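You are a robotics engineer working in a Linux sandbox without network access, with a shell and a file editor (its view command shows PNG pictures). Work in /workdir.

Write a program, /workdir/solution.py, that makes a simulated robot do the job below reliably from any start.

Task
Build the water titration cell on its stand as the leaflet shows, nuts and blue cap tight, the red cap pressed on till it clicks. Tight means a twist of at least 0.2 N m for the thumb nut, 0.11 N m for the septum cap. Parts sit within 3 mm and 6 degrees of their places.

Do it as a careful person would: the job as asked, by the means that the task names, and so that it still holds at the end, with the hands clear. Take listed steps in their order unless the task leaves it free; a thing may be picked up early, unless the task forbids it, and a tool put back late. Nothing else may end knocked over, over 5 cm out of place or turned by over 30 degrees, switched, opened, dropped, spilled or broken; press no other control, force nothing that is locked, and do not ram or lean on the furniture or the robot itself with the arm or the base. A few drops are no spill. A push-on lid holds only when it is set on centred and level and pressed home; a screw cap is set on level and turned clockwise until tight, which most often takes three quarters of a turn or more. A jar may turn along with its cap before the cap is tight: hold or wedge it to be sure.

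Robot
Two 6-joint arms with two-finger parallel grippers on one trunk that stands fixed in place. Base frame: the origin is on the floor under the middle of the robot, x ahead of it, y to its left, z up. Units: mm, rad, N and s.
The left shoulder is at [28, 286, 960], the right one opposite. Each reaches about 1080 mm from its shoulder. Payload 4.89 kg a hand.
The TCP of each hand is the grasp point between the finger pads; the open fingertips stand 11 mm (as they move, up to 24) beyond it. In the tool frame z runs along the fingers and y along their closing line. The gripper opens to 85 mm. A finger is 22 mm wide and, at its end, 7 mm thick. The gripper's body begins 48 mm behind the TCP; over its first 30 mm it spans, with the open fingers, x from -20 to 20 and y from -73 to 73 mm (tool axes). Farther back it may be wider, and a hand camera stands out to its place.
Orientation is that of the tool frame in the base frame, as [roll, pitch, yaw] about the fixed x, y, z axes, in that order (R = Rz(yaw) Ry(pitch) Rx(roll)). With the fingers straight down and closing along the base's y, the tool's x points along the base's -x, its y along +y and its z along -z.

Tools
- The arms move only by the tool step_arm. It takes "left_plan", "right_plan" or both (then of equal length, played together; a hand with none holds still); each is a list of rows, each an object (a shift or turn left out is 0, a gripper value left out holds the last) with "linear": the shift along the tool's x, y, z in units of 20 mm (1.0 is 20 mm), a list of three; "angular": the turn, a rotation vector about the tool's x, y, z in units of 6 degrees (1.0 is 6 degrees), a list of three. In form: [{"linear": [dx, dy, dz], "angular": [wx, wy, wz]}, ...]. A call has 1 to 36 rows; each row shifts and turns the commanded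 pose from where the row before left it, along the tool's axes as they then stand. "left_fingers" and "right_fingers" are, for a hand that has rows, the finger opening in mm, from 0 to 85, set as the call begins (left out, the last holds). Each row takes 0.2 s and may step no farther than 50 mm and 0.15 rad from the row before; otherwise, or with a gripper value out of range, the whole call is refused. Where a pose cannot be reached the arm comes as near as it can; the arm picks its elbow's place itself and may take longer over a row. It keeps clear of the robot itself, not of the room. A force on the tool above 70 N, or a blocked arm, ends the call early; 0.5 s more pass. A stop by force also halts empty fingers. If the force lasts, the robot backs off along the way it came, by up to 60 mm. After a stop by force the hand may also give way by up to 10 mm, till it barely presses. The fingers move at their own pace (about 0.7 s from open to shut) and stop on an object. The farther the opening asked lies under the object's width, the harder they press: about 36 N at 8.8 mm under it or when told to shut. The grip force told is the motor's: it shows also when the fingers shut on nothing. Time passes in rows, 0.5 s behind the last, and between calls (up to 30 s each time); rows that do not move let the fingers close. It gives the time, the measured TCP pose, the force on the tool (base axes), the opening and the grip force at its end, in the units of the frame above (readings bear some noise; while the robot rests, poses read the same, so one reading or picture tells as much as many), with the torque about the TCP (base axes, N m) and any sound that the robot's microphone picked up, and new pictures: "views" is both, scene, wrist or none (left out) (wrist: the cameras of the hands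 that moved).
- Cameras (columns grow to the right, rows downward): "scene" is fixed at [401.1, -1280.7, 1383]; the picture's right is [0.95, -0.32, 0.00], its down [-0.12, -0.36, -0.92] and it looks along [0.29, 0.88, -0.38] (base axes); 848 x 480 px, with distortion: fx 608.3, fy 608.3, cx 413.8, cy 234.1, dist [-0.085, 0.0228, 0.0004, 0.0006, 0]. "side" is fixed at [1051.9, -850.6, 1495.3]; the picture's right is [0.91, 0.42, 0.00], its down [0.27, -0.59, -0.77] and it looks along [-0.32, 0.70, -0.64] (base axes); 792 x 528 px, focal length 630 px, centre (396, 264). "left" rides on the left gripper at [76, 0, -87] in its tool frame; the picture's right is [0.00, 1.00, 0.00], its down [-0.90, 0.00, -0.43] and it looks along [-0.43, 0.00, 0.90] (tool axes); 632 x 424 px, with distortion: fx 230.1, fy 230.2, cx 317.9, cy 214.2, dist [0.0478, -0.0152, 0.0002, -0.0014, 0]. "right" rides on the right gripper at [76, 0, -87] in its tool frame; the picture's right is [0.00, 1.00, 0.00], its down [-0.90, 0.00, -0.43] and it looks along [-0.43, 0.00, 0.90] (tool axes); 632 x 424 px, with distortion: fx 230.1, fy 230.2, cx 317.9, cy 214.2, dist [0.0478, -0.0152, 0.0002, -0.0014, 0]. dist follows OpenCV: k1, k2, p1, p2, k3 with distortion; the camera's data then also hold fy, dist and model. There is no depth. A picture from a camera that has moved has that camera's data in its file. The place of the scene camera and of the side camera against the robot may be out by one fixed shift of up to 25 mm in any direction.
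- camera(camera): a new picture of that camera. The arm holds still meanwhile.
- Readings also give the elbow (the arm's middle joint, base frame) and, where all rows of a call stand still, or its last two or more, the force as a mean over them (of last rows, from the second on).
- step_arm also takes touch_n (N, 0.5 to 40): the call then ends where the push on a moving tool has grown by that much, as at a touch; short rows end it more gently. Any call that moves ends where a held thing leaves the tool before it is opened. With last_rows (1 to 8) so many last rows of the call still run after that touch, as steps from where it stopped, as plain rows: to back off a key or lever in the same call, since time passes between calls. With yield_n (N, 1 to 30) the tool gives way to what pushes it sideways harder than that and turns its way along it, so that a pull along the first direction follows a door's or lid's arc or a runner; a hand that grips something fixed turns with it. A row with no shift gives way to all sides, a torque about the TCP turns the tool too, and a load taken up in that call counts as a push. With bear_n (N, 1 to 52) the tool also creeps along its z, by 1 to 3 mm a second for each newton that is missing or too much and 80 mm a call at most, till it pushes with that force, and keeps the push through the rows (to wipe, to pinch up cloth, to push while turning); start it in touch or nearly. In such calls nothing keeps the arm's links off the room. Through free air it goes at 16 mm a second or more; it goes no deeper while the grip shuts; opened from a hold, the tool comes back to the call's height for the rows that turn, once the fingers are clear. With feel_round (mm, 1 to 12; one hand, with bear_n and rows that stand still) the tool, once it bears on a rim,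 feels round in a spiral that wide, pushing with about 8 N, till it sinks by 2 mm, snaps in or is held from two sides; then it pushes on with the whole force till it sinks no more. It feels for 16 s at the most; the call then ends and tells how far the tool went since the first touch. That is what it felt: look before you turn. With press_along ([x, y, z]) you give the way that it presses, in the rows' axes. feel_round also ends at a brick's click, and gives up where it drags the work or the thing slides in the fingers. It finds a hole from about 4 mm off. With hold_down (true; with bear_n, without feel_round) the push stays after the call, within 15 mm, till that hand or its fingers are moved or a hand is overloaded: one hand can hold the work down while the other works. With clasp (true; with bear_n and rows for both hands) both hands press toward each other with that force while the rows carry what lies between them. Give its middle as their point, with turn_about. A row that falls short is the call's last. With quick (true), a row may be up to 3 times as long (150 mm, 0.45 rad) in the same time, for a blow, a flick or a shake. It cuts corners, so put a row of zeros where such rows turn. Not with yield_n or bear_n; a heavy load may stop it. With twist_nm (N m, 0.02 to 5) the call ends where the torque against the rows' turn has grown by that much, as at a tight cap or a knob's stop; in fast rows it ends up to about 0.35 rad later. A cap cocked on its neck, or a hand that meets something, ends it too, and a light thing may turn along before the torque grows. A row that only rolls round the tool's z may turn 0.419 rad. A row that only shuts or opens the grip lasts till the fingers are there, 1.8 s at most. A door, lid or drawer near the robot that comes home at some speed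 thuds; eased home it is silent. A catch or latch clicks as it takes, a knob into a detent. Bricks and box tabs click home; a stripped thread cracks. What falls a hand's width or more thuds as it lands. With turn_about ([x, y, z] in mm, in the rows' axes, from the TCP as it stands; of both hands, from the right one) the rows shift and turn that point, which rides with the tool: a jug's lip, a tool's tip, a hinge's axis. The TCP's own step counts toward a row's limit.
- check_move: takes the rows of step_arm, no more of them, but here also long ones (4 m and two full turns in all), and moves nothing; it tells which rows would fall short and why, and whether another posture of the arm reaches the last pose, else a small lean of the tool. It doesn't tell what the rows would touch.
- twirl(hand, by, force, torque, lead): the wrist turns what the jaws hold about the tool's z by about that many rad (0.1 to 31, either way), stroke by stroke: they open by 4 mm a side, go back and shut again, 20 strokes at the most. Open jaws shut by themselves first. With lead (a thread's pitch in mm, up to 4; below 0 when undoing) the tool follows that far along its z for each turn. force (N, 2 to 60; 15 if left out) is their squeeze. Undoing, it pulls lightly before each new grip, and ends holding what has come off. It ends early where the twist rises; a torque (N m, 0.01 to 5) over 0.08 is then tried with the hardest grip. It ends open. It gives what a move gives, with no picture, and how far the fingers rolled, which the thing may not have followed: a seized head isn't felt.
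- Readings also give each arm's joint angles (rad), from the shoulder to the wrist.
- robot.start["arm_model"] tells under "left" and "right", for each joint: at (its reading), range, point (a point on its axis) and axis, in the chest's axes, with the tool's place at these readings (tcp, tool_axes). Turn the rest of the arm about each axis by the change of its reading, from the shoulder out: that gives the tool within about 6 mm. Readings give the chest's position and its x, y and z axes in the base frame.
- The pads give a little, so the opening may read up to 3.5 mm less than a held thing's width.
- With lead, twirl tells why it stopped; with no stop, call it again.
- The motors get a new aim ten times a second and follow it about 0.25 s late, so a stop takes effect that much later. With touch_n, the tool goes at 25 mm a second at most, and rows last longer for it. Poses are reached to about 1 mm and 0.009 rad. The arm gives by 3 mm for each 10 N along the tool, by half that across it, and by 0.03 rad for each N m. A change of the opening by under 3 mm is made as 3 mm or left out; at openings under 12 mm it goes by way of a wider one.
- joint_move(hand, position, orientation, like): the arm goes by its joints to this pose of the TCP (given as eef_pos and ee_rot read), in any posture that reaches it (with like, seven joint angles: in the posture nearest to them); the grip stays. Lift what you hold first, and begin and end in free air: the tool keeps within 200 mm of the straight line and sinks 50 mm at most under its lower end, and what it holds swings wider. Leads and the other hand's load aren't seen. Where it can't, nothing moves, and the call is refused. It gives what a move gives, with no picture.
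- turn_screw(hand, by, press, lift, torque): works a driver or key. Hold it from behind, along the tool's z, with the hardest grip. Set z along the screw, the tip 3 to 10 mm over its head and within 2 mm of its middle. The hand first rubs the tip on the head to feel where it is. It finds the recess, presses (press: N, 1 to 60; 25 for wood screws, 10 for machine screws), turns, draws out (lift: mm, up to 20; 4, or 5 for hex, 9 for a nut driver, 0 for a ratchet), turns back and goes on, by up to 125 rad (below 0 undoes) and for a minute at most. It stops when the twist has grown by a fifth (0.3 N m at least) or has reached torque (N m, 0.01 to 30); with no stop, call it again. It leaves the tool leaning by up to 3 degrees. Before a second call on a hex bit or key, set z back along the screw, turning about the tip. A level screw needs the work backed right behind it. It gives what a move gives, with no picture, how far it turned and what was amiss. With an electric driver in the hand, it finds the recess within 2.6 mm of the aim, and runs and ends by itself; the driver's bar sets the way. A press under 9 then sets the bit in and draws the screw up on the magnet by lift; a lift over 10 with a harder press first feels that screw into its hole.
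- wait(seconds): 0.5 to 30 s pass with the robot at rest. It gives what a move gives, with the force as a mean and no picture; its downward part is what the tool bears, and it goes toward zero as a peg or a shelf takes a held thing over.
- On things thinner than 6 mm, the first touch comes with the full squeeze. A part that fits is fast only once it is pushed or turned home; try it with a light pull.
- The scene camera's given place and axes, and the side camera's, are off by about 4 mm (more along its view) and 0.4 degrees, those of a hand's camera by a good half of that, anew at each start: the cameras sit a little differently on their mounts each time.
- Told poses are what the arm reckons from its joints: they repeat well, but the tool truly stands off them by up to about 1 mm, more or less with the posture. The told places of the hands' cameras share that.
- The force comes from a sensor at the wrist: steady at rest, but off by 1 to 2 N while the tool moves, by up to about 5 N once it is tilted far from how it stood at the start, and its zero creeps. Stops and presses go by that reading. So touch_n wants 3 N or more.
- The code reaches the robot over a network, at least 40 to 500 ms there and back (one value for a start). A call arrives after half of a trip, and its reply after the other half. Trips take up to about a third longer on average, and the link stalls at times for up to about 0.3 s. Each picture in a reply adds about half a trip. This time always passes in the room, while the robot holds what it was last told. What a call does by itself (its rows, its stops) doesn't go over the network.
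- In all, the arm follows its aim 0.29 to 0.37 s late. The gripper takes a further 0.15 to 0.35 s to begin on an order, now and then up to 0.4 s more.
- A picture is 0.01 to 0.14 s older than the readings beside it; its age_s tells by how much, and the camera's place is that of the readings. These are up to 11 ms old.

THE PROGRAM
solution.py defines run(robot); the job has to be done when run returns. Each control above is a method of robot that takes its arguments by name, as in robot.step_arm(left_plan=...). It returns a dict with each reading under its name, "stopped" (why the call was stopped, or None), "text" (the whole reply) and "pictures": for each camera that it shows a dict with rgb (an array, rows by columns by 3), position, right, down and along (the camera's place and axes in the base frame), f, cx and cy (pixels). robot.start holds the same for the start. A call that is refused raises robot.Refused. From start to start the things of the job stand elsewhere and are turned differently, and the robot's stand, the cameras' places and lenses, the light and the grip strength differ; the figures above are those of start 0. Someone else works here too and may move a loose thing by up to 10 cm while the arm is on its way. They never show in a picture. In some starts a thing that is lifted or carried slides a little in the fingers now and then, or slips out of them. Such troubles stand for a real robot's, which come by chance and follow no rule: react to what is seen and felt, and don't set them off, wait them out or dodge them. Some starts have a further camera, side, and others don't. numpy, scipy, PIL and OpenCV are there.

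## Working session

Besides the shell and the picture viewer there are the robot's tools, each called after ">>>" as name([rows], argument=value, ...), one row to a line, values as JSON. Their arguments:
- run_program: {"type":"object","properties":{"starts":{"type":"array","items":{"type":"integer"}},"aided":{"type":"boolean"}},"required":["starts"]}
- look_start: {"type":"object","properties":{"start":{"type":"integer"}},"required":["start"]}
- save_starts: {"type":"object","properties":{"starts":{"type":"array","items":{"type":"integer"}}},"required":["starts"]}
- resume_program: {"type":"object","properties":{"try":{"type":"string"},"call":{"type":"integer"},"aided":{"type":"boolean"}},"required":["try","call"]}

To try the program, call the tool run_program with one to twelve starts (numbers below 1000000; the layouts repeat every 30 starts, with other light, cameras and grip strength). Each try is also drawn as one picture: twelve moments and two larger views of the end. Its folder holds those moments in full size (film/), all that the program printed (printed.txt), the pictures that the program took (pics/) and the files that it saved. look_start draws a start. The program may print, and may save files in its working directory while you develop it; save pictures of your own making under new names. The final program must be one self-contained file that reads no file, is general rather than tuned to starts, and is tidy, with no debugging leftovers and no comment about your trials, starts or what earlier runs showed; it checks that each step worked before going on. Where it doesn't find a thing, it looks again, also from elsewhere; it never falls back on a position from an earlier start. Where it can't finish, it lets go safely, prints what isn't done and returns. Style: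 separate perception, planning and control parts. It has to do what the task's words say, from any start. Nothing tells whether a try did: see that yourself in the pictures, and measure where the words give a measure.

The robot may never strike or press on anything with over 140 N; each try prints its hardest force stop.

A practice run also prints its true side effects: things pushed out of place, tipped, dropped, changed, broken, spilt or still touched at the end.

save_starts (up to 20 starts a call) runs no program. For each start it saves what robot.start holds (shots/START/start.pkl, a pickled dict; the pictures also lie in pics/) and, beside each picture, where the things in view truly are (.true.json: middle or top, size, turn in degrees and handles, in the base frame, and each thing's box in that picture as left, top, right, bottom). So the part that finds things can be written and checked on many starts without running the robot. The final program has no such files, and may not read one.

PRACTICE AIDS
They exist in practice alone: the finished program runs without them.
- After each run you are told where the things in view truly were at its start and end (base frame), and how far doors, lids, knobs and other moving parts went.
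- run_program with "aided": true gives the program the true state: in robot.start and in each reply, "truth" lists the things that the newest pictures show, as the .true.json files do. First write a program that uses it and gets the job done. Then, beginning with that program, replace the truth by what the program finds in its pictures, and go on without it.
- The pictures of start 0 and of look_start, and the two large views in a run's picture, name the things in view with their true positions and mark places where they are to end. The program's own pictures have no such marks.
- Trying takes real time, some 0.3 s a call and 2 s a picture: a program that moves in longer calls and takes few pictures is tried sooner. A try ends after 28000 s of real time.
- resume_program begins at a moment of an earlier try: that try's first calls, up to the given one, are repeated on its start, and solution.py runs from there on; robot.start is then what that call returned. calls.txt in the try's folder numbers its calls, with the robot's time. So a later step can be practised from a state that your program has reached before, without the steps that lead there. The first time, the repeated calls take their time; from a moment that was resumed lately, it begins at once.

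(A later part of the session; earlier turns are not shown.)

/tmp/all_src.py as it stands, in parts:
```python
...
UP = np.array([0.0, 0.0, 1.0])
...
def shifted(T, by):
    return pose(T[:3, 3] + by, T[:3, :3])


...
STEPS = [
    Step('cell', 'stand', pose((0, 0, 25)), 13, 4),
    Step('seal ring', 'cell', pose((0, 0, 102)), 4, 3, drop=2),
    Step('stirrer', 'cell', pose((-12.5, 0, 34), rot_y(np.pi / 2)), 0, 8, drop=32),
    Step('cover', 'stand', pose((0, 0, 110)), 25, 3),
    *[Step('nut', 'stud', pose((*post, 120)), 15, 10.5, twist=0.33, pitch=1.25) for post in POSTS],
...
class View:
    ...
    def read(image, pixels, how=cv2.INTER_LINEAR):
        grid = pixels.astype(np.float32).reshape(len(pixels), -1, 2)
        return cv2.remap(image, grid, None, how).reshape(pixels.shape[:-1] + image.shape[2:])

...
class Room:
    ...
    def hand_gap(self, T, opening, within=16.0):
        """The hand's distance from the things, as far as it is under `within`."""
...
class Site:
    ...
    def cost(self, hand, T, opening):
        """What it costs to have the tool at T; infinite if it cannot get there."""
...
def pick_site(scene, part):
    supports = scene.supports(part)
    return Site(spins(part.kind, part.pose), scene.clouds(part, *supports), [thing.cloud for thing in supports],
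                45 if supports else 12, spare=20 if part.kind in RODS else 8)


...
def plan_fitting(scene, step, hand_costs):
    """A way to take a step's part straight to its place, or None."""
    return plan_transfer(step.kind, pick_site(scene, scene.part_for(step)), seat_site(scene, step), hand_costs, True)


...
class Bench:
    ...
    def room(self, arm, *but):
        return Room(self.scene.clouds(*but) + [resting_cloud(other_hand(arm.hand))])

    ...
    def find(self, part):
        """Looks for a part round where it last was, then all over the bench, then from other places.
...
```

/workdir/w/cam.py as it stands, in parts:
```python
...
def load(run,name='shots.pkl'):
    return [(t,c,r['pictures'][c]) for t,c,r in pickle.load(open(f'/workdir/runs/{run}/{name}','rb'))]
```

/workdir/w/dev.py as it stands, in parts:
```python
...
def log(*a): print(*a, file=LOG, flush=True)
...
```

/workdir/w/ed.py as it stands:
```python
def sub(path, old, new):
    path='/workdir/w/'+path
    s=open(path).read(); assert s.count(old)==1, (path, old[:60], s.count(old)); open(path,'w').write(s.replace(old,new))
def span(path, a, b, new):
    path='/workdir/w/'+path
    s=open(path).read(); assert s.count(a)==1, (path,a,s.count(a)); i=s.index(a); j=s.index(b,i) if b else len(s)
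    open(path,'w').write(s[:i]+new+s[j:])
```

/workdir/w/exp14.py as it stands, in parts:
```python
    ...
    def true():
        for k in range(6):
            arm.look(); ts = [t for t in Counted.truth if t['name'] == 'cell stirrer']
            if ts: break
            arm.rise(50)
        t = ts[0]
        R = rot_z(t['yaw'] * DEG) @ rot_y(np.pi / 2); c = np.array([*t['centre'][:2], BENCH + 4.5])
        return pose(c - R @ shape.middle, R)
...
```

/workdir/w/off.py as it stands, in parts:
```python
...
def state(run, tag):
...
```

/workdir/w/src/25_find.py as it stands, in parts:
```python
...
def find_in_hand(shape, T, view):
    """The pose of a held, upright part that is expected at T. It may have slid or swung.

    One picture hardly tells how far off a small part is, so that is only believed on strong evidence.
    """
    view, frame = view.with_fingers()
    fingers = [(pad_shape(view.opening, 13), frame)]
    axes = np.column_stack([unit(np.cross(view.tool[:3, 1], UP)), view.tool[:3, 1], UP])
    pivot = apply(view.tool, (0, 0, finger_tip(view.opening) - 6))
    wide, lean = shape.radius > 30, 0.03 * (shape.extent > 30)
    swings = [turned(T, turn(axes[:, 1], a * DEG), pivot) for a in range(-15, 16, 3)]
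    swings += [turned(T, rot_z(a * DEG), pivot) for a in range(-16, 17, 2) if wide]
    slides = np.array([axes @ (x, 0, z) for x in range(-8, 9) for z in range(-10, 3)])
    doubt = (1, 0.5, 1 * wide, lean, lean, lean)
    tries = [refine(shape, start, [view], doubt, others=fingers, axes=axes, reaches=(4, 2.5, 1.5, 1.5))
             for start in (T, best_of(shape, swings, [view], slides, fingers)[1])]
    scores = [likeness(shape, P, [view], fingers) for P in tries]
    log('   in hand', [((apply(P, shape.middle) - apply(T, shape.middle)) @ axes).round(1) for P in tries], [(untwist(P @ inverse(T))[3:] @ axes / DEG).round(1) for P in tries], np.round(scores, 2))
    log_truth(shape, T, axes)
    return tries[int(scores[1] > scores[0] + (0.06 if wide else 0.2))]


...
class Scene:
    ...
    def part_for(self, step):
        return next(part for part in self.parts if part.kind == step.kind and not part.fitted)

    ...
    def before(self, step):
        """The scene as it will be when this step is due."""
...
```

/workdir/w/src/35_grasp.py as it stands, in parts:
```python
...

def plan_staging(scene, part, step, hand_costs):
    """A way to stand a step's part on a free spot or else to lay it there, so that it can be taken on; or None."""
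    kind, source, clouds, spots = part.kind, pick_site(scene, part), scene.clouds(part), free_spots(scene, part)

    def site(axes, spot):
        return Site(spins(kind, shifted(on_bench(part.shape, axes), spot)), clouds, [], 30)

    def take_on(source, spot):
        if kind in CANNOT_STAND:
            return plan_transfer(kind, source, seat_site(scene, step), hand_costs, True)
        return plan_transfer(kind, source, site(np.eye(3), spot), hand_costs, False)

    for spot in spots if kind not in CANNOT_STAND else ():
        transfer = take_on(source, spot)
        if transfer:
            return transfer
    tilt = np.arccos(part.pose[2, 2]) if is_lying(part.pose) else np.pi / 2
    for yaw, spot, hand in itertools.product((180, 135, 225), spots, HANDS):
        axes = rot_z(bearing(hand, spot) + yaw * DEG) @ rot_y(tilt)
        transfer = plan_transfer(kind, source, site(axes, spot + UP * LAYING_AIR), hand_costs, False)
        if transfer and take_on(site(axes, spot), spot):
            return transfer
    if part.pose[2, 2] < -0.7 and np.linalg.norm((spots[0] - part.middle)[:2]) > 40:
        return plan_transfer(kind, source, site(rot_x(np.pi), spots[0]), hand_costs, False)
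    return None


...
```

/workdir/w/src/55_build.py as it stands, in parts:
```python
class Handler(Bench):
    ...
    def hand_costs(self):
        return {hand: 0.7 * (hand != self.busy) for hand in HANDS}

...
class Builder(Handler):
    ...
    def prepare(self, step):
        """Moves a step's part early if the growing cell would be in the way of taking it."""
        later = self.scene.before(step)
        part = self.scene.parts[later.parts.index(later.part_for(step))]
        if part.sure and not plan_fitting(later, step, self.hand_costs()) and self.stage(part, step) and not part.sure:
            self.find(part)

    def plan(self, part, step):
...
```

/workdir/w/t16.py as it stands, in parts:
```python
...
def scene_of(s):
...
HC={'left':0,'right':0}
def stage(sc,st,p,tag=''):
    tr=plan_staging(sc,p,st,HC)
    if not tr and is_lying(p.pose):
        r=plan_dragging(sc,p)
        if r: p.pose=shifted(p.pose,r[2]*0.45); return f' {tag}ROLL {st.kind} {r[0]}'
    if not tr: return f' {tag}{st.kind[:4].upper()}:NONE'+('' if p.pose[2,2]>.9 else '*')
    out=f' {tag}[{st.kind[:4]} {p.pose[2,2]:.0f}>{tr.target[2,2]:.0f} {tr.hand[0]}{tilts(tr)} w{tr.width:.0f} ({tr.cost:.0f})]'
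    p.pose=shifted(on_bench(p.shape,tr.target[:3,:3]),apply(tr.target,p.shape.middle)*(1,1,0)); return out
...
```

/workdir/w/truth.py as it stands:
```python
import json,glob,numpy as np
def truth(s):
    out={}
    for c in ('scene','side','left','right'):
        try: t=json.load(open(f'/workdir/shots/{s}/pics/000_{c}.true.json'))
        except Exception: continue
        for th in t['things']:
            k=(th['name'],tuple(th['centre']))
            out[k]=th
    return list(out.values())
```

```bash
cd /workdir && cat > w/t46.py <<'E'
import re,glob,numpy as np,sys
rows=[]
for f in sorted(glob.glob('runs/02[5-9]_start*/log.txt')+glob.glob('runs/03*_start*/log.txt')):
    L=open(f).read().split('\n')
    for i,l in enumerate(L):
        if l.startswith('   in hand') and i+1<len(L) and 'TRUE' in L[i+1]:
            n=[float(x) for x in re.findall(r'-?\d+\.\d*',l)]
            m=re.match(r'\s+TRUE (.*?) \[(.*?)\]',L[i+1]); t=np.array([float(x) for x in m.group(2).split()])
            if len(n)==14: rows.append((f.split('/')[1],m.group(1),np.array(n[:3]),np.array(n[3:6]),n[12],n[13],t))
print(len(rows))
for r in rows:
    if (r[5]-r[4]>0.06 and np.linalg.norm(r[2]-r[3])>2) or np.linalg.norm(r[6])>3:
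        e0,e1=np.linalg.norm(r[2]-r[6]),np.linalg.norm(r[3]-r[6])
        print(r[0],r[1],r[2],r[3],r[4],r[5],'d',round(r[5]-r[4],2),'true',r[6],'RIVAL' if e1<e0 else 'first')
E
python3 w/t46.py | cut -c1-170
```

```text
314
025_start6 drain [0.2 0.  0. ] [-2.4  0.   2.3] 0.34 0.47 d 0.13 true [0.6 0.1 0.2] first
025_start6 drain [0. 0. 0.] [ 2.8  0.1 -4.9] 0.48 0.56 d 0.08 true [-0.  -0.4 -0.1] first
025_start6 indicator [-0.1 -0.1 -0. ] [-1.1 -0.2 -2.1] 0.26 0.34 d 0.08 true [ 0.5  1.2 -0.1] first
025_start6 indicator [-0.1  0.   0. ] [ 0.5  0.1 -5. ] 0.26 0.36 d 0.1 true [ 0.8  1.9 -0.5] first
025_start6 indicator [-0.1 -0.2 -0. ] [ 1.6 -0.2 -5.9] 0.26 0.36 d 0.1 true [0.9 1.  0.5] first
025_start6 indicator [-0.  -0.1 -0. ] [ 1.  -0.3 -5.9] 0.25 0.33 d 0.08 true [ 0.8  1.1 -0.3] first
025_start6 indicator [ 0.1 -0.  -0. ] [ 1.6 -0.  -5.9] 0.25 0.34 d 0.09 true [0.6 1.4 0.4] first
025_start6 indicator [ 0. -0. -0.] [ 2.5 -0.1 -6.9] 0.23 0.35 d 0.12 true [-0.2  1.5  0.3] first
025_start6 indicator [0. 0. 0.] [-2.4 -0.3 -0.1] 0.24 0.32 d 0.08 true [0.6 1.8 0.6] first
025_start6 indicator [0.1 0.  0. ] [ 1.5 -0.2 -7.8] 0.25 0.35 d 0.1 true [-0.1  1.6  0.5] first
025_start6 indicator [ 0.1 -0.  -0. ] [ 1.8 -0.2 -7.7] 0.25 0.35 d 0.1 true [0.4 1.2 0.3] first
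025_start6 indicator [0.  0.1 0. ] [-2.1 -0.1 -0.1] 0.26 0.33 d 0.07 true [-0.1  1.3  0.8] first
029_start121 septum [ 0.4  0.  -0. ] [ 5.8  0.  -8. ] 0.42 0.57 d 0.15 true [ 0.9 -0.9  0.4] first
029_start121 stopper [-0.1  0.   0. ] [ 3.4 -0.2 -3.9] 0.42 0.51 d 0.09 true [ 0.3 -1.6  0.2] first
029_start121 bush [ 0.2 -0.4 -0. ] [ 2.1 -0.3 -2. ] 0.6 0.66 d 0.06 true [ 0.1 -0.8  0.5] first
029_start121 red cap [-0.3 -0.1 -0. ] [ 3.5  0.1 -3.8] 0.65 0.75 d 0.1 true [ 0.   0.9 -0.4] first
029_start122 septum [ 0.1 -0.1  0. ] [ 5.5  0.  -8. ] 0.43 0.53 d 0.1 true [-0.2  0.4 -0.1] first
029_start122 blue cap [-0.5 -0.1 -0. ] [ 1.4 -0.  -3. ] 0.48 0.55 d 0.07 true [-1.2 -1.5 -0.5] first
029_start122 stopper [ 1.1 -0.2 -0. ] [ 4.9  0.1 -6. ] 0.49 0.56 d 0.07 true [-0.5 -1.2 -0.1] first
029_start125 septum [ 0. -0.  0.] [ 4.5 -0.1 -7. ] 0.36 0.45 d 0.09 true [-0.4 -0.3 -0.7] first
029_start125 blue cap [ 0.2 -0.   0. ] [ 2.6  0.  -4. ] 0.52 0.61 d 0.09 true [-0.7  0.3 -0.8] first
029_start125 stopper [-0.4  0.1  0. ] [ 5.2 -0.1 -7. ] 0.47 0.61 d 0.14 true [-0.4  1.1 -0.3] first
029_start130 septum [-0.3 -0.1 -0. ] [ 4.9 -0.1 -8. ] 0.26 0.43 d 0.17 true [-0.1  0.5 -0.1] first
029_start130 stopper [ 0.2 -0.4  0. ] [ 4.8  0.  -6. ] 0.48 0.58 d 0.1 true [ 0.5  0.2 -0. ] first
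029_start130 generator [ 0.3  0.1 -0. ] [-0.1  0.1 -3.8] 0.41 0.5 d 0.09 true [0.8 1.  0. ] first
029_start130 red cap [ 0.7 -0.2  0. ] [ 4.3 -0.  -6. ] 0.52 0.6 d 0.08 true [-0.4  0.2  0.4] first
029_start131 nut [-0.1  0.   0. ] [ 2.  0. -3.] 0.5 0.59 d 0.09 true [-0.7  0.5  0.3] first
029_start131 septum [-0.1 -0.   0. ] [ 4.   0.  -7.9] 0.31 0.44 d 0.13 true [-0.7 -0.5  0.6] first
029_start131 blue cap [0.5 0.1 0. ] [ 4.8  0.1 -8. ] 0.47 0.57 d 0.1 true [-1.2  0.4  0. ] first
029_start131 stopper [-0.7 -0.1  0. ] [ 5.8  0.  -9. ] 0.42 0.52 d 0.1 true [-1.5  0.6  0.7] first
029_start131 generator [ 0.4 -0.1  0. ] [ 6.2 -0.1 -2.8] 0.41 0.49 d 0.08 true [ 0.1  0.2 -0.2] first
029_start134 septum [ 0.3 -0.  -0. ] [  7.5   0.1 -10. ] 0.44 0.55 d 0.11 true [-0.2  1.8 -0.5] first
029_start134 blue cap [ 0.9 -0.  -0. ] [ 3.3  0.  -3.9] 0.56 0.69 d 0.13 true [-0.4 -0.5  0.1] first
029_start134 stopper [ 0.4 -0.2  0. ] [ 5.2 -0.  -7. ] 0.47 0.58 d 0.11 true [0.5 1.4 0.3] first
029_start135 nut [ 0.4 -0.5  0. ] [ 7.8  0.1 -8. ] 0.38 0.48 d 0.1 true [-0.2 -0.3 -0.3] first
029_start135 septum [ 0.6 -0.   0. ] [ 5.1 -0.1 -7.9] 0.34 0.42 d 0.08 true [ 0.3 -0.  -0.6] first
029_start135 blue cap [ 0.2 -0.2  0. ] [ 3.1 -0.  -4.9] 0.54 0.65 d 0.11 true [-1.1  0.1 -0.4] first
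029_start135 stopper [-0.3 -0.1  0. ] [ 4.9 -0.  -7. ] 0.44 0.58 d 0.14 true [-0.5 -0.1 -0.7] first
029_start135 drying tube [ 0.2 -0.1 -0. ] [2.8 0.1 0. ] 0.52 0.63 d 0.11 true [1.3 0.3 0.1] first
029_start135 red cap [-0.2  0.   0. ] [ 5.5  0.1 -7. ] 0.52 0.64 d 0.12 true [-0.6  0.2  0.5] first
029_start136 septum [ 0.1 -0.1  0. ] [ 5.3 -0.2 -9. ] 0.33 0.53 d 0.2 true [-0.7 -0.5  0.1] first
029_start136 blue cap [ 0.1 -0.1  0. ] [ 1.1  0.  -2. ] 0.51 0.63 d 0.12 true [-1.1  0.6 -0.7] first
029_start136 stopper [-0.3 -0.4 -0. ] [ 5.6  0.  -9. ] 0.45 0.55 d 0.1 true [-1.1 -0.2 -0.4] first
029_start136 generator [ 0.4  0.1 -0. ] [ 5.1 -0.4 -1.9] 0.48 0.56 d 0.08 true [-0.4 -0.8 -0.1] first
029_start136 red cap [ 0.2 -0.1  0. ] [ 4.7  0.4 -6. ] 0.57 0.66 d 0.09 true [-0.  -0.8 -0.2] first
029_start144 septum [-0.9  0.1 -0. ] [ 5.1  0.1 -9. ] 0.28 0.43 d 0.15 true [-0.7 -1.1  0.4] first
029_start144 blue cap [-0.4 -0.2 -0. ] [ 1.3 -0.1 -2.9] 0.44 0.56 d 0.12 true [-0.8 -0.8  0.2] first
029_start144 stopper [0.2 0.2 0. ] [ 7.  -0.1 -6.9] 0.42 0.51 d 0.09 true [ 1.  -1.1 -0.2] first
029_start144 red cap [-0.1 -0.1  0. ] [ 4.9 -0.4 -6. ] 0.66 0.74 d 0.08 true [-1.5  0.5 -0. ] first
029_start145 nut [ 0.4  0.3 -0. ] [ 7.7 -0.1 -8. ] 0.27 0.42 d 0.15 true [ 1.2 -0.6 -0.6] first
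029_start145 septum [ 0.1  0.  -0. ] [ 5.3  0.1 -8. ] 0.35 0.48 d 0.13 true [ 0.7 -0.7  0.1] first
029_start145 stopper [0.4 0.  0. ] [ 4.1 -0.1 -6. ] 0.47 0.56 d 0.09 true [-0.3 -0.9  0.3] first
029_start145 bush [ 0.5 -0.1  0. ] [ 4.8  0.  -6. ] 0.48 0.59 d 0.11 true [ 1.2 -0.1 -0.4] first
029_start145 generator [ 0.4 -0.3 -0. ] [ 0.2 -0.4 -8.7] 0.42 0.51 d 0.09 true [ 1.1 -0.5  0.2] first
029_start145 red cap [-0.  -0.1  0. ] [  5.8   0.  -10.2] 0.46 0.55 d 0.09 true [ 0.6 -0.3 -0.7] first
029_start146 nut [ 0.3 -0.1 -0. ] [  8.    0.2 -10. ] 0.44 0.58 d 0.14 true [ 1.2 -0.3  0.2] first
029_start146 septum [-0.1  0.1 -0. ] [ 6.7  0.1 -9. ] 0.28 0.46 d 0.18 true [0.4 0.1 0.4] first
029_start146 stopper [-0.2 -0.2  0. ] [ 6.   0.2 -8. ] 0.45 0.58 d 0.13 true [ 1.5 -0.   0.6] first
029_start146 generator [-0. -0. -0.] [-3.1 -0.3 -0.9] 0.48 0.59 d 0.11 true [-0.8 -0.4 -0.4] first
029_start146 red cap [ 0.  -0.1 -0. ] [  7.4  -0.1 -10. ] 0.55 0.62 d 0.07 true [-1.2  0.1  0.6] first
029_start149 septum [ 0.1 -0.   0. ] [ 3.3 -0.1 -5. ] 0.3 0.43 d 0.13 true [ 0.5  0.2 -0.2] first
029_start149 blue cap [-0.  -0.4  0. ] [ 2.5 -0.  -4. ] 0.54 0.62 d 0.08 true [ 0.2 -0.8  0.3] first
029_start149 stopper [ 0.9 -0.2  0. ] [ 4.2 -0.3 -4. ] 0.47 0.57 d 0.1 true [ 0.7 -0.8  1.8] first
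029_start149 red cap [ 0.5 -0.3 -0. ] [ 5.7 -0.1 -7. ] 0.52 0.64 d 0.12 true [ 0.4 -0.5  0.4] first
030_start134 generator [ 0.5 -0.2 -0. ] [ 1.3 -0.2 -9.7] 0.46 0.54 d 0.08 true [ 0.9  1.4 -0.2] first
030_start134 drying tube [-0.  -0.1  0. ] [ 5.  -0.1 -5. ] 0.53 0.6 d 0.07 true [-1.1  1.5  0.5] first
030_start134 red cap [1.4 0.2 0. ] [ 4.7  0.  -4. ] 0.51 0.65 d 0.14 true [ 0.8 -1.1  0.4] first
031_start150 seal ring [0.4 0.1 0.6] [ 3.4  0.1 -0.6] 0.55 0.8 d 0.25 true [ 3.7 -1.7  0.3] RIVAL
031_start150 nut [ 0.5  0.  -0. ] [-2.6  0.   2.4] 0.43 0.54 d 0.11 true [ 0.8  0.5 -0.1] first
031_start150 nut [-0.1 -0.2  0. ] [ 4.6  0.1 -7. ] 0.51 0.58 d 0.07 true [-0.6  1.  -0.4] first
031_start150 septum [ 0.1  0.  -0. ] [ 5.7  0.  -9. ] 0.34 0.46 d 0.12 true [-0.6  0.4  0.1] first
031_start150 stopper [-0.4  0.2  0. ] [ 5.7  0.1 -9. ] 0.4 0.54 d 0.14 true [-0.1  0.9  0.2] first
031_start150 drying tube [ 0.9 -0.4  0. ] [ 5.  -0.1 -2.8] 0.48 0.61 d 0.13 true [-0.9 -1.2  0.7] first
031_start150 red cap [0.6 0.1 0. ] [ 7.6 -0.4 -6.4] 0.56 0.67 d 0.11 true [ 0.6 -0.3  0.1] first
031_start153 nut [ 0.5  0.3 -0. ] [-4.5  0.1  2.3] 0.4 0.47 d 0.07 true [-1.9 -1.2 -0.1] first
031_start153 nut [-0.6  0.2 -0. ] [ 1.8  0.1 -2.8] 0.46 0.54 d 0.08 true [-1.5 -0.4 -0.5] first
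031_start153 blue cap [ 0.4  0.2 -0. ] [ 4.   0.4 -6. ] 0.62 0.7 d 0.08 true [-0.6 -0.9  0.2] first
031_start153 stopper [ 1.5  0.1 -0. ] [ 2.7  0.  -3. ] 0.53 0.58 d 0.05 true [-2.2 -0.8  2.9] first
031_start153 drying tube [0.7 0.4 0. ] [1.  0.3 2.1] 0.55 0.67 d 0.12 true [-0.9  0.1  0.5] first
031_start154 nut [ 0.   0.1 -0. ] [ 7.6 -0.   2. ] 0.11 0.27 d 0.16 true [-0.1  0.2 -0.1] first
031_start154 septum [-0.2  0.  -0. ] [  6.1   0.1 -10. ] 0.34 0.5 d 0.16 true [-0.2 -0.   0.5] first
031_start154 blue cap [ 0.4  0.1 -0. ] [ 4.2  0.1 -7. ] 0.48 0.58 d 0.1 true [-0.4  0.1 -0. ] first
031_start154 stopper [-0.2 -0.  -0. ] [ 5.8  0.1 -9. ] 0.46 0.55 d 0.09 true [-0.2  0.1  0.7] first
031_start154 drying tube [ 0.2  0.1 -0. ] [ 2.3 -0.2  2.1] 0.51 0.6 d 0.09 true [2.1 0.2 0.3] RIVAL
031_start154 red cap [ 1.6 -0.1 -0. ] [ 7.6  0.1 -7. ] 0.61 0.63 d 0.02 true [0.2 0.2 3.3] first
031_start155 nut [ 0.9  0.1 -0. ] [-3.1 -0.2  2.7] 0.44 0.55 d 0.11 true [ 3.1 -0.2  0.7] first
031_start155 septum [ 0.2 -0.   0. ] [ 5.4  0.  -8. ] 0.38 0.58 d 0.2 true [0.1 0.5 0.5] first
031_start155 septum [-0.2 -0.  -0. ] [  4.9  -0.4 -10. ] 0.17 0.34 d 0.17 true [ 1.3  0.5 -1.7] first
031_start155 septum [ 0.6  0.1 -0. ] [ 6.3 -0.1 -9. ] 0.49 0.58 d 0.09 true [ 0.5 -0.7  0.4] first
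031_start155 blue cap [ 0.3 -0.2 -0. ] [ 4.6 -0.1 -8. ] 0.55 0.63 d 0.08 true [ 0.9  0.6 -0.2] first
031_start155 stopper [0.1 0.  0. ] [ 3.7 -0.2 -6. ] 0.42 0.5 d 0.08 true [-0.2 -1.2  0.5] first
031_start155 red cap [ 0.7 -0.   0. ] [ 5.   0.2 -4.8] 0.6 0.68 d 0.08 true [0.8 0.5 0.1] first
031_start156 cell [-0.1  0.3  0.6] [-1.8 -0.7 -1.7] 0.28 0.54 d 0.26 true [-1.5 -0.5 -1. ] RIVAL
031_start156 nut [-1.1  0.   0. ] [-0.2 -0.1 -2. ] 0.52 0.64 d 0.12 true [ 1.8  0.  -3.7] RIVAL
031_start156 nut [-0.4 -0.  -0. ] [ 1.5 -0.1 -3.9] 0.46 0.6 d 0.14 true [ 2.8 -0.5 -4. ] RIVAL
031_start156 nut [-0.2 -0.   0. ] [ 1.6 -0.1 -3.9] 0.49 0.6 d 0.11 true [ 3.3 -0.5 -3.8] RIVAL
031_start156 septum [ 0.   0.1 -0. ] [ 3.9 -0.  -7. ] 0.33 0.47 d 0.14 true [ 1.  -0.1  0.2] first
031_start156 stopper [ 0.  -0.2  0. ] [ 4. -0. -6.] 0.48 0.59 d 0.11 true [ 0.4 -0.7 -0.1] first
031_start158 septum [ 0.5  0.1 -0. ] [ 7.  -0.1 -8.7] 0.39 0.49 d 0.1 true [ 1.9 -0.5  0.8] first
031_start158 blue cap [ 0.3 -0.1  0. ] [ 2.6 -0.2 -4. ] 0.53 0.64 d 0.11 true [1.2 0.5 0.1] first
031_start158 stopper [ 0.9 -0.1 -0. ] [ 6.4 -0.2 -8. ] 0.46 0.61 d 0.15 true [ 1.7 -1.   0.5] first
031_start158 red cap [-0.7 -0.3  0. ] [ 5.   0.4 -8. ] 0.56 0.66 d 0.1 true [ 0.2 -0.9 -0.3] first
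031_start162 nut [-0.3 -0.1  0. ] [ 3.1  0.4 -5. ] 0.5 0.61 d 0.11 true [-1.9  0.5 -0.2] first
031_start162 septum [ 0.4 -0.   0. ] [  6.5   0.  -10. ] 0.43 0.51 d 0.08 true [-0.3  0.3 -0.1] first
031_start162 blue cap [-0.2 -0.1 -0. ] [ 3.1 -0.1 -6. ] 0.45 0.55 d 0.1 true [-1.4 -0.3  0.2] first
031_start162 stopper [0.7 0.  0. ] [ 4.9 -0.  -7. ] 0.41 0.53 d 0.12 true [-1.4  0.4 -0.1] first
031_start162 bush [ 0.8 -0.2  0. ] [ 4.2  0.2 -3. ] 0.53 0.61 d 0.08 true [ 0.2  0.5 -0.2] first
031_start162 drying tube [0.3 0.  0. ] [ 1.5 -0.1  2.1] 0.55 0.62 d 0.07 true [-0.4 -0.1 -0.7] first
031_start162 red cap [0.2 0.  0. ] [ 5.2  0.2 -7. ] 0.59 0.66 d 0.07 true [-1.   0.3 -0.2] first
031_start167 cell [ 0.6 -0.2 -0.3] [ 4.3 -0.1  0.7] 0.22 0.5 d 0.28 true [ 3.2 -0.4 -0.2] RIVAL
031_start167 nut [-1.3  0.1  0. ] [-5.2 -0.1  3.1] 0.44 0.6 d 0.16 true [-0.7  0.1  0.2] first
031_start167 septum [ 0.3 -0.1 -0. ] [ 6.3  0.1 -9. ] 0.42 0.52 d 0.1 true [ 0.1 -1.   0.4] first
031_start167 blue cap [ 0.2 -0.2 -0. ] [ 2.4 -0.1 -3.9] 0.45 0.55 d 0.1 true [-0.9 -0.3  0.1] first
031_start167 stopper [ 0.5 -0.2  0. ] [ 5.9  0.1 -9. ] 0.44 0.61 d 0.17 true [-0.3 -0.1  0. ] first
031_start167 bush [ 0.1 -0.2  0. ] [ 7.4 -0.  -9. ] 0.59 0.67 d 0.08 true [-0.4 -0.9 -0.3] first
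031_start167 red cap [ 0.7 -0.   0. ] [ 6.9  0.1 -7. ] 0.62 0.69 d 0.07 true [ 0.6 -0.7 -0.2] first
031_start168 nut [ 0.4 -0.3 -0. ] [ 2.9 -0.  -2.3] 0.47 0.53 d 0.06 true [ 1.1 -1.   0.1] first
031_start168 septum [ 0.1 -0.1  0. ] [ 3.   0.  -5.9] 0.25 0.37 d 0.12 true [-0.2  0.2 -0.4] first
031_start168 blue cap [ 0.6 -0.   0. ] [ 4.2  0.1 -6. ] 0.54 0.64 d 0.1 true [ 0.6 -0.8 -0.1] first
031_start168 stopper [0.  0.2 0. ] [ 5.5  0.  -8. ] 0.47 0.57 d 0.1 true [ 0.1 -1.  -0.4] first
031_start168 generator [ 0.2 -0.1 -0. ] [ 0.3 -0.1 -9.5] 0.49 0.56 d 0.07 true [ 1.4 -0.3 -0.2] first
031_start168 drying tube [ 0.2 -0.3 -0. ] [ 7.7 -0.  -9. ] 0.64 0.66 d 0.02 true [ 1.9 -0.5 -3.2] first
031_start168 red cap [-0.3  0.1  0. ] [ 8.2  0.2 -9.2] 0.51 0.63 d 0.12 true [ 0.9 -0.   0.1] first
031_start171 blue cap [ 0.2 -0.  -0. ] [ 2.4 -0.1 -3.9] 0.52 0.6 d 0.08 true [ 1.1  1.7 -0.4] first
031_start171 stopper [ 0.3 -0.1 -0. ] [ 5.3  0.  -9. ] 0.43 0.58 d 0.15 true [1.1 1.8 0.2] first
031_start171 red cap [0.2 0.  0. ] [ 3.7  0.1 -5. ] 0.61 0.76 d 0.15 true [ 0.   1.9 -0.1] first
031_start172 nut [0.  0.2 0. ] [-3.  0.  2.] 0.5 0.6 d 0.1 true [ 1.6  1.2 -0.5] first
031_start172 septum [ 0.3 -0.   0. ] [  6.6  -0.2 -10. ] 0.39 0.56 d 0.17 true [ 0.9  0.5 -0.4] first
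031_start172 blue cap [0.2 0.1 0. ] [ 2.5  0.1 -4. ] 0.45 0.59 d 0.14 true [0.5 0.8 0.4] first
031_start172 stopper [ 0.2 -0.4  0. ] [ 4.7 -0.1 -7. ] 0.52 0.62 d 0.1 true [ 1.6  1.  -0.1] first
031_start172 red cap [ 0. -0. -0.] [ 6.8 -0.1 -7.8] 0.53 0.69 d 0.16 true [ 1.1  1.1 -0.2] first
031_start176 nut [0.2 0.  0. ] [ 2.2  0.1 -1.7] 0.41 0.5 d 0.09 true [2.3 0.1 0.2] RIVAL
031_start176 nut [ 0.3 -0.1 -0. ] [ 8.  0. -9.] 0.46 0.55 d 0.09 true [1.4 0.6 0. ] first
031_start176 septum [ 0.1 -0.  -0. ] [ 4.7  0.1 -7. ] 0.39 0.49 d 0.1 true [ 0.4 -0.2 -0.1] first
031_start176 blue cap [ 0.4 -0.1 -0. ] [ 1.2  0.  -1.9] 0.52 0.6 d 0.08 true [ 1.3  0.7 -0.4] first
031_start176 stopper [ 0.4 -0.3  0. ] [ 4.7  0.1 -7. ] 0.48 0.58 d 0.1 true [ 1.2  0.2 -0.6] first
031_start176 generator [ 0.7 -0.1 -0. ] [-2.2 -0.2 -1.8] 0.43 0.56 d 0.13 true [ 0.4 -0.6  0.3] first
```

```bash
cd /workdir && grep -nE "PLAN|STAGE|TROUBLE|locate|seen|checkpoint" runs/031_start167/log.txt | grep -nE -B6 -A10 "no way to grip" | cut -c1-220 | head -60
```

```text
71-920:== checkpoint done11 call 688 cpu 88
72-921:PLAN generator right 4.1 tilt [8, 8] hold [-4.3   0.   90.51] 38
73-925:   seen generator [ 0.44 -1.42 -0.06] 0.63
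74-958:== checkpoint done12 call 715 cpu 90
75-965:   locate drying tube [(0.58, array([922., -61., 775.]), 1.0), (0.47, array([924., -61., 775.]), -1.0)]
76-973:   locate drying tube [(0.5, array([920., -61., 775.]), 1.0), (0.48, array([923., -60., 775.]), -1.0)]
77:974:TROUBLE there is no way to grip the drying tube
78-987:   locate drying tube [(0.59, array([922., -61., 775.]), 1.0), (0.46, array([924., -61., 775.]), -1.0)]
79-997:   locate drying tube [(0.55, array([920., -60., 775.]), 1.0), (0.46, array([923., -60., 775.]), -1.0)]
80:998:TROUBLE there is no way to grip the drying tube
81-1011:   locate drying tube [(0.56, array([921., -61., 775.]), 1.0), (0.46, array([924., -61., 775.]), -1.0)]
82-1020:   locate drying tube [(0.59, array([922., -61., 775.]), 1.0), (0.47, array([923., -59., 775.]), -1.0)]
83-1021:PLAN drying tube right 8.3 tilt [8, 8] hold [ 3.36  0.   62.4 ] 32
84-1026:   seen drying tube [-1.38 -1.05 -0.2 ] 0.69
85-1063:== checkpoint done13 call 800 cpu 204
86-1064:PLAN red cap right 3.1 tilt [8, 8] hold [ 1.65  0.   26.86] 33
87-1068:   seen red cap [-0.11 -0.35  0.01] 0.77
88-1101:== checkpoint done14 call 826 cpu 207
```

```bash
cd /workdir && grep -nE "drying tube|locate stand|locate holder|STAGE" runs/031_start167/log.txt | cut -c1-200 | head -30; ls runs/031_start167 runs/031_start167/film | head -40; cat w/t16.py | head -40
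```

```text
4:   locate stand [(0.54, array([806., -29., 808.]), 1.0), (0.29, array([774., -91., 808.]), 1.0)]
23:   locate stand [(0.79, array([820., -30., 808.]), 1.0)]
24:   locate holder [(0.81, array([ 957., -305.,  755.]), 1.0), (0.59, array([ 957., -284.,  755.]), 1.0)]
35:   locate drying tube [(0.53, array([921., -62., 775.]), 1.0), (0.33, array([924., -60., 775.]), -1.0)]
783:   locate drying tube [(0.11, array([1069.,   36.,  751.]), -0.0), (0.08, array([1045., -158.,  751.]), -0.0)]
965:   locate drying tube [(0.58, array([922., -61., 775.]), 1.0), (0.47, array([924., -61., 775.]), -1.0)]
973:   locate drying tube [(0.5, array([920., -61., 775.]), 1.0), (0.48, array([923., -60., 775.]), -1.0)]
974:TROUBLE there is no way to grip the drying tube
987:   locate drying tube [(0.59, array([922., -61., 775.]), 1.0), (0.46, array([924., -61., 775.]), -1.0)]
997:   locate drying tube [(0.55, array([920., -60., 775.]), 1.0), (0.46, array([923., -60., 775.]), -1.0)]
998:TROUBLE there is no way to grip the drying tube
1011:   locate drying tube [(0.56, array([921., -61., 775.]), 1.0), (0.46, array([924., -61., 775.]), -1.0)]
1020:   locate drying tube [(0.59, array([922., -61., 775.]), 1.0), (0.47, array([923., -59., 775.]), -1.0)]
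1021:PLAN drying tube right 8.3 tilt [8, 8] hold [ 3.36  0.   62.4 ] 32
1026:   seen drying tube [-1.38 -1.05 -0.2 ] 0.69
1040:   TRUE drying tube [ 0.2  1.3 -0.3] tilt 1
1048:   LEFT drying tube 0.4 of 18
1049:   AIM drying tube right yaw 75 vision [-0.8  -0.06] final [-0.38  0.07]
1056:   TOP drying tube 0.7
runs/031_start167:
calls.txt
film
film.png
log.txt
pics
printed.txt
solution.py
state.txt
views.pkl

runs/031_start167/film:
00_0s.png
01_84s.png
02_130s.png
03_215s.png
04_303s.png
05_468s.png
06_645s.png
07_935s.png
08_1102s.png
09_1363s.png
10_1593s.png
11_1943s.png
from off import *
def scene_of(s):
    sc=Scene(); S=ROUGH[s].copy(); 
    if s!=25: S=pose((round((S[0,3]-20)/50)*50+20,round((S[1,3]-20)/50)*50+20,740),rot_z(-np.pi/2))
    else: S=pose((594,-495,740),rot_z(-135*DEG))
    sc.stand.pose=S; sc.leaflet.pose=S@pose((0,225,0),rot_x(64*DEG)); TP=true_poses(s)
    for t in [sc.holder]+sc.parts:
        for i,(k,T,tl) in enumerate(TP):
            if k==t.kind: t.pose=T; del TP[i]; break
    if sc.holder.pose is None:
        T=sc['indicator'].pose; sc.holder.pose=T@pose((-23,-24,-4))
    return sc
def tilts(tr): return '/'.join(f'{np.arcsin(-(T@tr.hold)[2,0])/DEG:.0f}' for T in (tr.source,tr.target))
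HC={'left':0,'right':0}
def stage(sc,st,p,tag=''):
    tr=plan_staging(sc,p,st,HC)
    if not tr and is_lying(p.pose):
        r=plan_dragging(sc,p)
        if r: p.pose=shifted(p.pose,r[2]*0.45); return f' {tag}ROLL {st.kind} {r[0]}'
    if not tr: return f' {tag}{st.kind[:4].upper()}:NONE'+('' if p.pose[2,2]>.9 else '*')
    out=f' {tag}[{st.kind[:4]} {p.pose[2,2]:.0f}>{tr.target[2,2]:.0f} {tr.hand[0]}{tilts(tr)} w{tr.width:.0f} ({tr.cost:.0f})]'
    p.pose=shifted(on_bench(p.shape,tr.target[:3,:3]),apply(tr.target,p.shape.middle)*(1,1,0)); return out
if __name__=='__main__':
  for s in ([int(a) for a in sys.argv[1:]] or range(30)):
    sc=scene_of(s); line=f'{s}:'; t0=time.time()
    for st in STEPS:
        if any(p.pose is None for p in sc.parts): break
        fut=sc.before(st); tr=plan_fitting(fut,st,HC)
        if not tr: line+=stage(sc,st,sc.parts[fut.parts.index(fut.part_for(st))],'early')
    for i,st in enumerate(STEPS):
        p=sc.part_for(st)
        if p.pose is None: line+=' ?'
        else:
          for n in range(4):
            tr=plan_fitting(sc,st,HC)
            if tr:
                T=tr.target@tr.hold; a=np.arcsin(-T[2,0])/DEG
                if abs(a)>20 or tr.cost>7: line+=f" {st.kind[:4]}:{tr.hand[0]}{a:.0f}"+(f'({tr.cost:.0f})' if tr.cost>7 else '')
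                break
            o=stage(sc,st,p); line+=o
```

```bash
cd /workdir/w && cat off.py | head -30; cat > t47.py <<'E'
from t16 import *
for s in ([int(a) for a in sys.argv[1:]] or range(30)):
    sc=scene_of(s); line=f'{s}:'
    if any(p.pose is None for p in sc.parts): print(s,'?'); continue
    for st in STEPS:
        fut=sc.before(st); k=fut.parts.index(fut.part_for(st)); tr=plan_fitting(fut,st,HC)
        if not tr: line+=' NONE'+stage(sc,st,sc.parts[k],'early'); continue
        g=tr.source@tr.hold
        a,b=(pick_site(x,x.parts[k]).cost(tr.hand,g,tr.opening) for x in (fut,sc))
        gap=min(pick_site(fut,fut.parts[k]).room.hand_gap(shifted(g,UP*z),tr.opening) for z in (0,12,30,55))
        if gap<4.5 or tr.cost>6.5: line+=f' {st.kind}({tr.cost:.1f} gap {gap:.1f} {a:.1f}/{b:.1f} m{(tr.opening-tr.width)/2})'
    print(line,flush=True)
E
(python3 t47.py $(seq 0 14) > /tmp/a.txt & python3 t47.py $(seq 15 29) > /tmp/b.txt; wait); cat /tmp/a.txt /tmp/b.txt | cut -c1-400
```

```text
"""offline helper: loads the real source + saved views"""
import glob, pickle, os, sys, time
sys.path.insert(0, '/workdir/w')
src = ''.join(open(f).read() for f in sorted(glob.glob('/workdir/w/src/*.py')))
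open('/tmp/all_src.py', 'w').write(src)
def log(*a): print(*a)
def trace(*a): pass
def keep(*a): pass
def log_truth(*a): pass
exec(compile(src, '/tmp/all_src.py', 'exec'))
np.set_printoptions(precision=2, suppress=True, linewidth=200)
from truth import truth
def shots(run):
    out = []
    with open(f'/workdir/runs/{run}/views.pkl', 'rb') as f:
        while True:
            try: d = pickle.load(f)
            except EOFError: break
            d['picture']['rgb'] = cv2.imdecode(d['picture'].pop('png'), 1); out.append(d)
    return out
def view_of(d, cam=None):
    if cam is None: cam = Camera(); cam.mount = d['mount'].copy(); cam.neutral = d.get('neutral')
    v = HandView(d['picture'], cam, d['tool'], d['opening'])
    v.hand, v.raw = d['hand'], d['picture']['rgb']
    return v
SURVEYS = {int(p.split('start')[-1]): os.path.basename(p) for p in sorted(glob.glob('/workdir/runs/01[23]_start*'))}
def draw(view, items, scale=2, crop=None, colour=(0, 255, 0), others=()):
    im = cv2.resize(view.raw, None, fx=scale, fy=scale, interpolation=cv2.INTER_CUBIC)
    for shape, T in items:
        p, _ = view.edges(shape, T, others)
0: seal ring(6.5 gap 16.0 0.7/0.7 m5.0) drying tube(10.2 gap 1.6 5.9/1.4 m5.0)
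1:
2:
3: NONE early[stir 0>0 l15/15 w25 (7)] nut(7.8 gap 16.0 0.7/0.7 m5.0)
4:
5:
6: NONE early[stop -1>0 r45/-45 w19 (6)] bush(3.6 gap 4.4 2.1/1.4 m5.0)
7: NONE early[bush 0>1 r38/-52 w22 (11)]
8: NONE early[bush 1>1 l15/15 w22 (3)]
9: NONE early[bush -1>0 l45/-45 w22 (6)]
10:
11:
12: NONE early[bush 1>1 r-0/-0 w22 (5)]
13: NONE early[dryi 0>1 r38/-52 w22 (5)]
14: nut(6.6 gap 4.7 4.1/4.1 m5.0)
15:
16:
17: NONE early[dryi 1>1 r8/8 w22 (2)]
18: NONE early[dryi 0>1 r38/-52 w22 (5)]
19: stirrer(10.4 gap 1.5 5.4/5.4 m5.0) NONE early[dryi 0>0 r-0/-0 w22 (2)]
20: NONE early[dryi 0>1 r-38/52 w22 (5)]
21:
22: nut(6.8 gap 5.0 1.9/1.9 m5.0)
23:
24:
25:
26:
27: nut(3.8 gap 3.5 2.4/2.4 m5.0) NONE early[bush 0>0 r-15/-15 w22 (5)] NONE early[dryi 0>0 l-0/-0 w22 (2)]
28: NONE early[bush -1>0 r45/-45 w22 (6)]
29:
```

```bash
cd /workdir/w && python3 - <<'E'
from ed import *
sub('src/25_find.py', "(0.06 if wide else 0.2))]", "(0.06 if wide else 0.26))]")
sub('src/35_grasp.py', '''def plan_staging(scene, part, step, hand_costs):''', '''def gets_boxed_in(scene, step, hand_costs):
    """The part of a later step, if the growing cell will leave little or no room for taking it; else None."""
    later = scene.before(step)
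    k = later.parts.index(later.part_for(step))
    transfer = plan_fitting(later, step, hand_costs)
    if transfer:
        grasp = transfer.hand, transfer.source @ transfer.hold, transfer.opening
        now, then = (pick_site(state, state.parts[k]).cost(*grasp) for state in (scene, later))
        if then < now + 1.3:
            return None
    return scene.parts[k]


def plan_staging(scene, part, step, hand_costs):''')
sub('src/55_build.py', '''        later = self.scene.before(step)
        part = self.scene.parts[later.parts.index(later.part_for(step))]
        if part.sure and not plan_fitting(later, step, self.hand_costs()) and self.stage(part, step) and not part.sure:
            self.find(part)
''', '''        later = self.scene.before(step)
        part = self.scene.parts[later.parts.index(later.part_for(step))]
        if part.sure and gets_boxed_in(self.scene, step, self.hand_costs()) and self.stage(part, step) and not part.sure:
            self.find(part)
''')
E
ls ../start0/pics; ls ../runs/031_start150/pics | head -5; cat ../runs/031_start150/printed.txt; python3 -c "
import json
d=json.load(open('/workdir/shots/0/pics/000_scene.true.json')) if __import__('os').path.exists('/workdir/shots/0/pics/000_scene.true.json') else None
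print([ (t.get('name'),t.get('centre'),t.get('size')) for t in (d if isinstance(d,list) else d.get('things',[]))] if d else None)"
```

```text
000_left.json
000_left.png
000_right.json
000_right.png
000_scene.json
000_scene.png
000_side.json
000_side.png
000_left.json
000_left.png
000_right.json
000_right.png
000_scene.json
The cell is built.
[('titration cell', [769.0, 54.0, 780.0], [108.0, 108.0, 81.0]), ('cell stirrer', [814.0, -247.0, 745.0], [25.0, 9.0, 9.0]), ('seal ring', [1048.0, 291.0, 744.0], [110.0, 110.0, 8.0]), ('cell cover', [736.0, 237.0, 752.0], [172.0, 112.0, 24.0]), ('septum', [865.0, -424.0, 771.0], [17.0, 17.0, 14.0]), ('electrode bush', [687.0, -181.0, 752.0], [22.0, 22.0, 24.0]), ('bored stopper', [793.0, -457.0, 751.0], [19.0, 19.0, 22.0]), ('indicator electrode', [917.0, -414.0, 794.0], [14.0, 14.0, 101.0]), ('drain tube', [904.0, -459.0, 788.0], [12.0, 12.0, 88.0]), ('generator electrode', [702.0, -257.0, 783.0], [28.0, 28.0, 86.0]), ('drying tube', [997.0, -81.0, 775.0], [22.0, 22.0, 70.0]), ('thumb nut', [876.0, -236.0, 747.0], [26.0, 26.0, 15.0]), ('thumb nut', [773.0, -177.0, 747.0], [26.0, 26.0, 15.0]), ('septum cap', [989.0, -218.0, 750.0], [28.0, 28.0, 20.0]), ('drying tube cap', [712.0, -110.0, 746.0], [23.0, 23.0, 13.0]), ('electrode holder', [899.0, -386.0, 755.0], [184.0, 96.0, 30.0])]
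```

View /workdir/start0/pics/000_side.png

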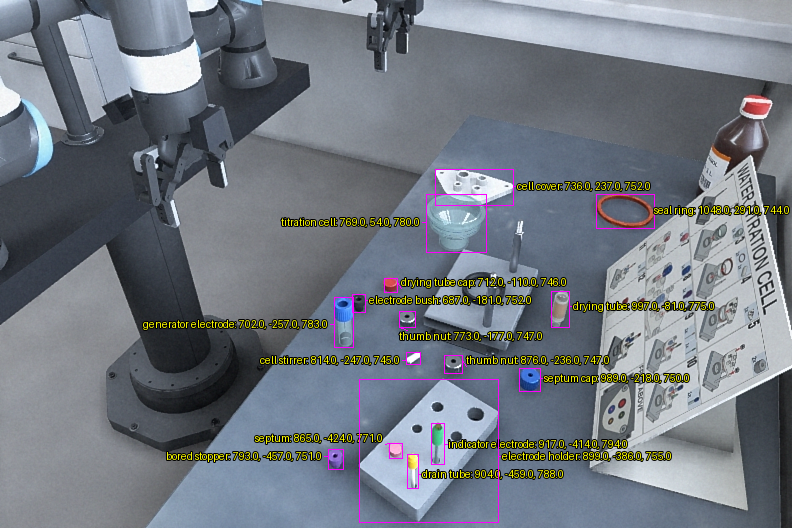

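```bash
cd /workdir/w && for f in exp12.py exp13.py exp14.py; do echo "== $f"; head -c 1800 $f; done; grep -h "SIGHT stirrer" ../runs/029_start*/log.txt ../runs/031_start*/log.txt | cut -c1-80
```

```text
== exp12.py
TRIES = 1
def run(robot):
    job = Builder(Counted(robot)); JOB[0] = job
    rng = np.random.default_rng(int(abs(robot.start['left_eef_pos'][1]) * 10))
    job.survey(); checkpoint(job, 'survey')
    order = [STEPS[i] for i in (14, 4, 7, 8, 9, 6, 2, 10, 11, 13, 14, 4, 7, 12, 1, 3, 0)]
    for n, step in enumerate(order):
        part = job.scene.part_for(step)
        try:
            transfer = job.persist(job.plan, part, step)
            arm = job.pick(part, transfer)
            goal = shifted(part.taken.target @ inverse(part.in_hand), UP * hover_height(step))
            way = route(job.room(arm, part), arm.hand, arm.aim, goal, round(arm.opening), apply(inverse(arm.pose), part.cloud))
            k = int(rng.uniform(0.15, 0.6) * len(way)) + 1
            arm.play(way[:k])
            log('DROP', step.kind, 'from', apply(arm.pose @ part.in_hand, part.shape.middle).round(), 'call', CALLS[0])
            arm.play(way[k:k + 4], fingers=arm.opening + 8)
            arm.jaws(0)
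            job.persist_in_recovering()
            job.find(part)
            ts = [t for t in Counted.truth if t.get('name') == TRUE_NAMES[step.kind]]
            log('LANDED', step.kind, 'found', part.middle.round(), round(np.arccos(part.pose[2, 2]) / DEG), 'true', [(t['centre'], t.get('tilt')) for t in ts], 'shot', SHOT[0])
            checkpoint(job, f'landed{n}')
            job.persist(job.plan, part, step)
            log('READY', step.kind)
        except Trouble as trouble:
            log('FAILED', step.kind, trouble)
            try: job.persist_in_recovering()
            except Trouble as trouble: log('FAILED recovering', trouble)
            if part.pose is None: part.fitted = True
    job.rest(job.arms[job.busy])
== exp13.py

def run(robot):
    job = Builder(Counted(robot)); restore(job)
    step = STEPS[sum(p.fitted for p in job.scene.parts)]
    for step in STEPS[10:12]:
        part = job.scene.part_for(step)
        if part.fitted: continue
        arm = job.persist(lambda: job.pick(part, job.plan(part, step)))
        job.travel(arm, shifted(part.taken.target @ inverse(part.in_hand), UP * hover_height(step)), part=part)
        for dx, dy in ((0, 0), (1.3, 0), (-1.3, 0), (2.2, 0), (-2.2, 0), (3, 0), (-3, 0), (0, 1.5), (0, -1.5)):
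            place = job.aim(arm, part, step)
            goal = place @ inverse(part.in_hand) @ pose((dx, dy, 0)); home = goal[2, 3]
            arm.settle(shifted(goal, UP * (step.entry + 3)), 0.3)
            zero = arm.force; at = (inverse(shifted(goal, UP * (step.entry + 3))) @ arm.pose)[:2, 3] + (dx, dy)
            arm.lower(home + step.entry - 7, 1.5, 3)
            log('SCAN', step.kind, at, 'depth', round(home + step.entry - arm.pose[2, 3], 1), (arm.force - zero) @ arm.pose[:3, :3], 'spare', round(spare_reach(arm.hand, arm.pose)))
            arm.rise(home + hover_height(step) - arm.pose[2, 3])
            arm.settle(shifted(goal, UP * hover_height(step)) @ pose((-dx, -dy, 0)))
        place = job.enter(arm, part, step)
        job.let_go(arm, part); job.press(arm, part, place, step.push)
        part.pose, part.fitted = nearest_spin(part.kind, job.scene.place_of(step), place), True
== exp14.py

def run(robot):
    job = Builder(Counted(robot)); restore(job); sc = job.scene
    part = sc['stirrer']; shape = part.shape
    spot = free_spots(sc, part)[0] + UP * (BENCH + 4.5); log('SPOT', spot)
    hand = 'left' if spot[1] > -100 else 'right'; arm = job.use(hand)
    def true():
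        for k in range(6):
            arm.look(); ts = [t for t in Counted.truth if t['name'] == 'cell stirrer']
            if ts: break
            arm.rise(50)
        t = ts[0]
        R = rot_z(t['yaw'] * DEG) @ rot_y(np.pi / 2); c = np.array([*t['centre'][:2], BENCH + 4.5])
        return pose(c - R @ shape.middle, R)
    def tool(T, ends):
        yaw = np.arctan2(T[1, 2], T[0, 2]) + np.pi / 2 * ends; w = 25 if ends else 9
        yaw = (yaw - bearing(hand, T[:3, 3]) + np.pi / 2) % np.pi - np.pi / 2 + bearing(hand, T[:3, 3])
        return pose(apply(T, shape.middle) + UP * (finger_tip(w) - 3.8), leaning(yaw, 0)), w
    for rep in range(5):
      for ends, height, by in ((1, 38, 6), (0, 32, 6), (0, 20, 6), (0, 32, 20), (1, 38, 16)):
        G, w = tool(part.pose, ends)
        job.travel(arm, shifted(G, UP * 45), w + 10)
        part.pose = refine(shape, true(), [arm.look()], LYING); G, w = tool(part.pose, ends)
        arm.settle(shifted(G, UP * 45), 1); arm.lower(G[2, 3] + 4); arm.settle(shifted(G, UP * 4), 0.6)
        if arm.lower(G[2, 3] - 6, 1.5, 3): arm.line(shifted(arm.aim, UP * 0.6), 1)
        arm.jaws(0); w0 = arm.opening; z = arm.pose[2, 3]; G0 = arm.pose; arm.rise(30)
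        goal = pose((*spot[:2], z + height), leaning(bearing(hand, spot), 0))
        arm.follow(between(arm.aim, goal, 20, 0.1)); arm.settle(goal, 0.6); arm.play([], still=3); w1 = arm.opening
        before = arm.pose @ inverse(G0) @ part.pose
        arm.jaws(w1 + by); arm.play([], still=8); arm.rise(   SIGHT stirrer [-0.29  5.8   0.  ] 0.36 46
   SIGHT stirrer [-0.66  0.97  0.  ] 0.39 14
   SIGHT stirrer [-5.53  9.77  0.  ] 0.38 119
   SIGHT stirrer [-6.21 -1.45  0.  ] 0.52 16
   SIGHT stirrer [0.83 0.04 0.  ] 0.27 2
   SIGHT stirrer [0.93 1.84 0.  ] 0.3 0
   SIGHT stirrer [15.67 -3.64  0.  ] 0.28 164
   SIGHT stirrer [14.27  2.38  0.  ] 0.42 12
   SIGHT stirrer [-17.78  -0.78   0.  ] 0.09 2
   SIGHT stirrer [-9.53  8.95  0.  ] 0.55 0
   SIGHT stirrer [-6.24 -3.25  0.  ] 0.4 31
   SIGHT stirrer [13.42  8.17  0.  ] 0.32 31
   SIGHT stirrer [-11.79   1.8    0.  ] 0.39 136
   SIGHT stirrer [12.16 -0.15  0.  ] 0.38 13
   SIGHT stirrer [1.56 2.82 0.  ] 0.21 13
   SIGHT stirrer [4.02 4.12 0.  ] 0.41 166
   SIGHT stirrer [-1.71  0.13  0.  ] 0.46 1
   SIGHT stirrer [2.36 1.46 0.  ] 0.48 1
   SIGHT stirrer [10.19 -1.14  0.  ] 0.56 2
   SIGHT stirrer [ 9.61 -0.17  0.  ] 0.15 0
   SIGHT stirrer [ 2.37 -1.39  0.  ] 0.35 17
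   SIGHT stirrer [-11.66   3.73   0.  ] 0.17 163
   SIGHT stirrer [12.93  0.5   0.  ] 0.48 150
   SIGHT stirrer [ 2.26 -1.65  0.  ] 0.37 14
```

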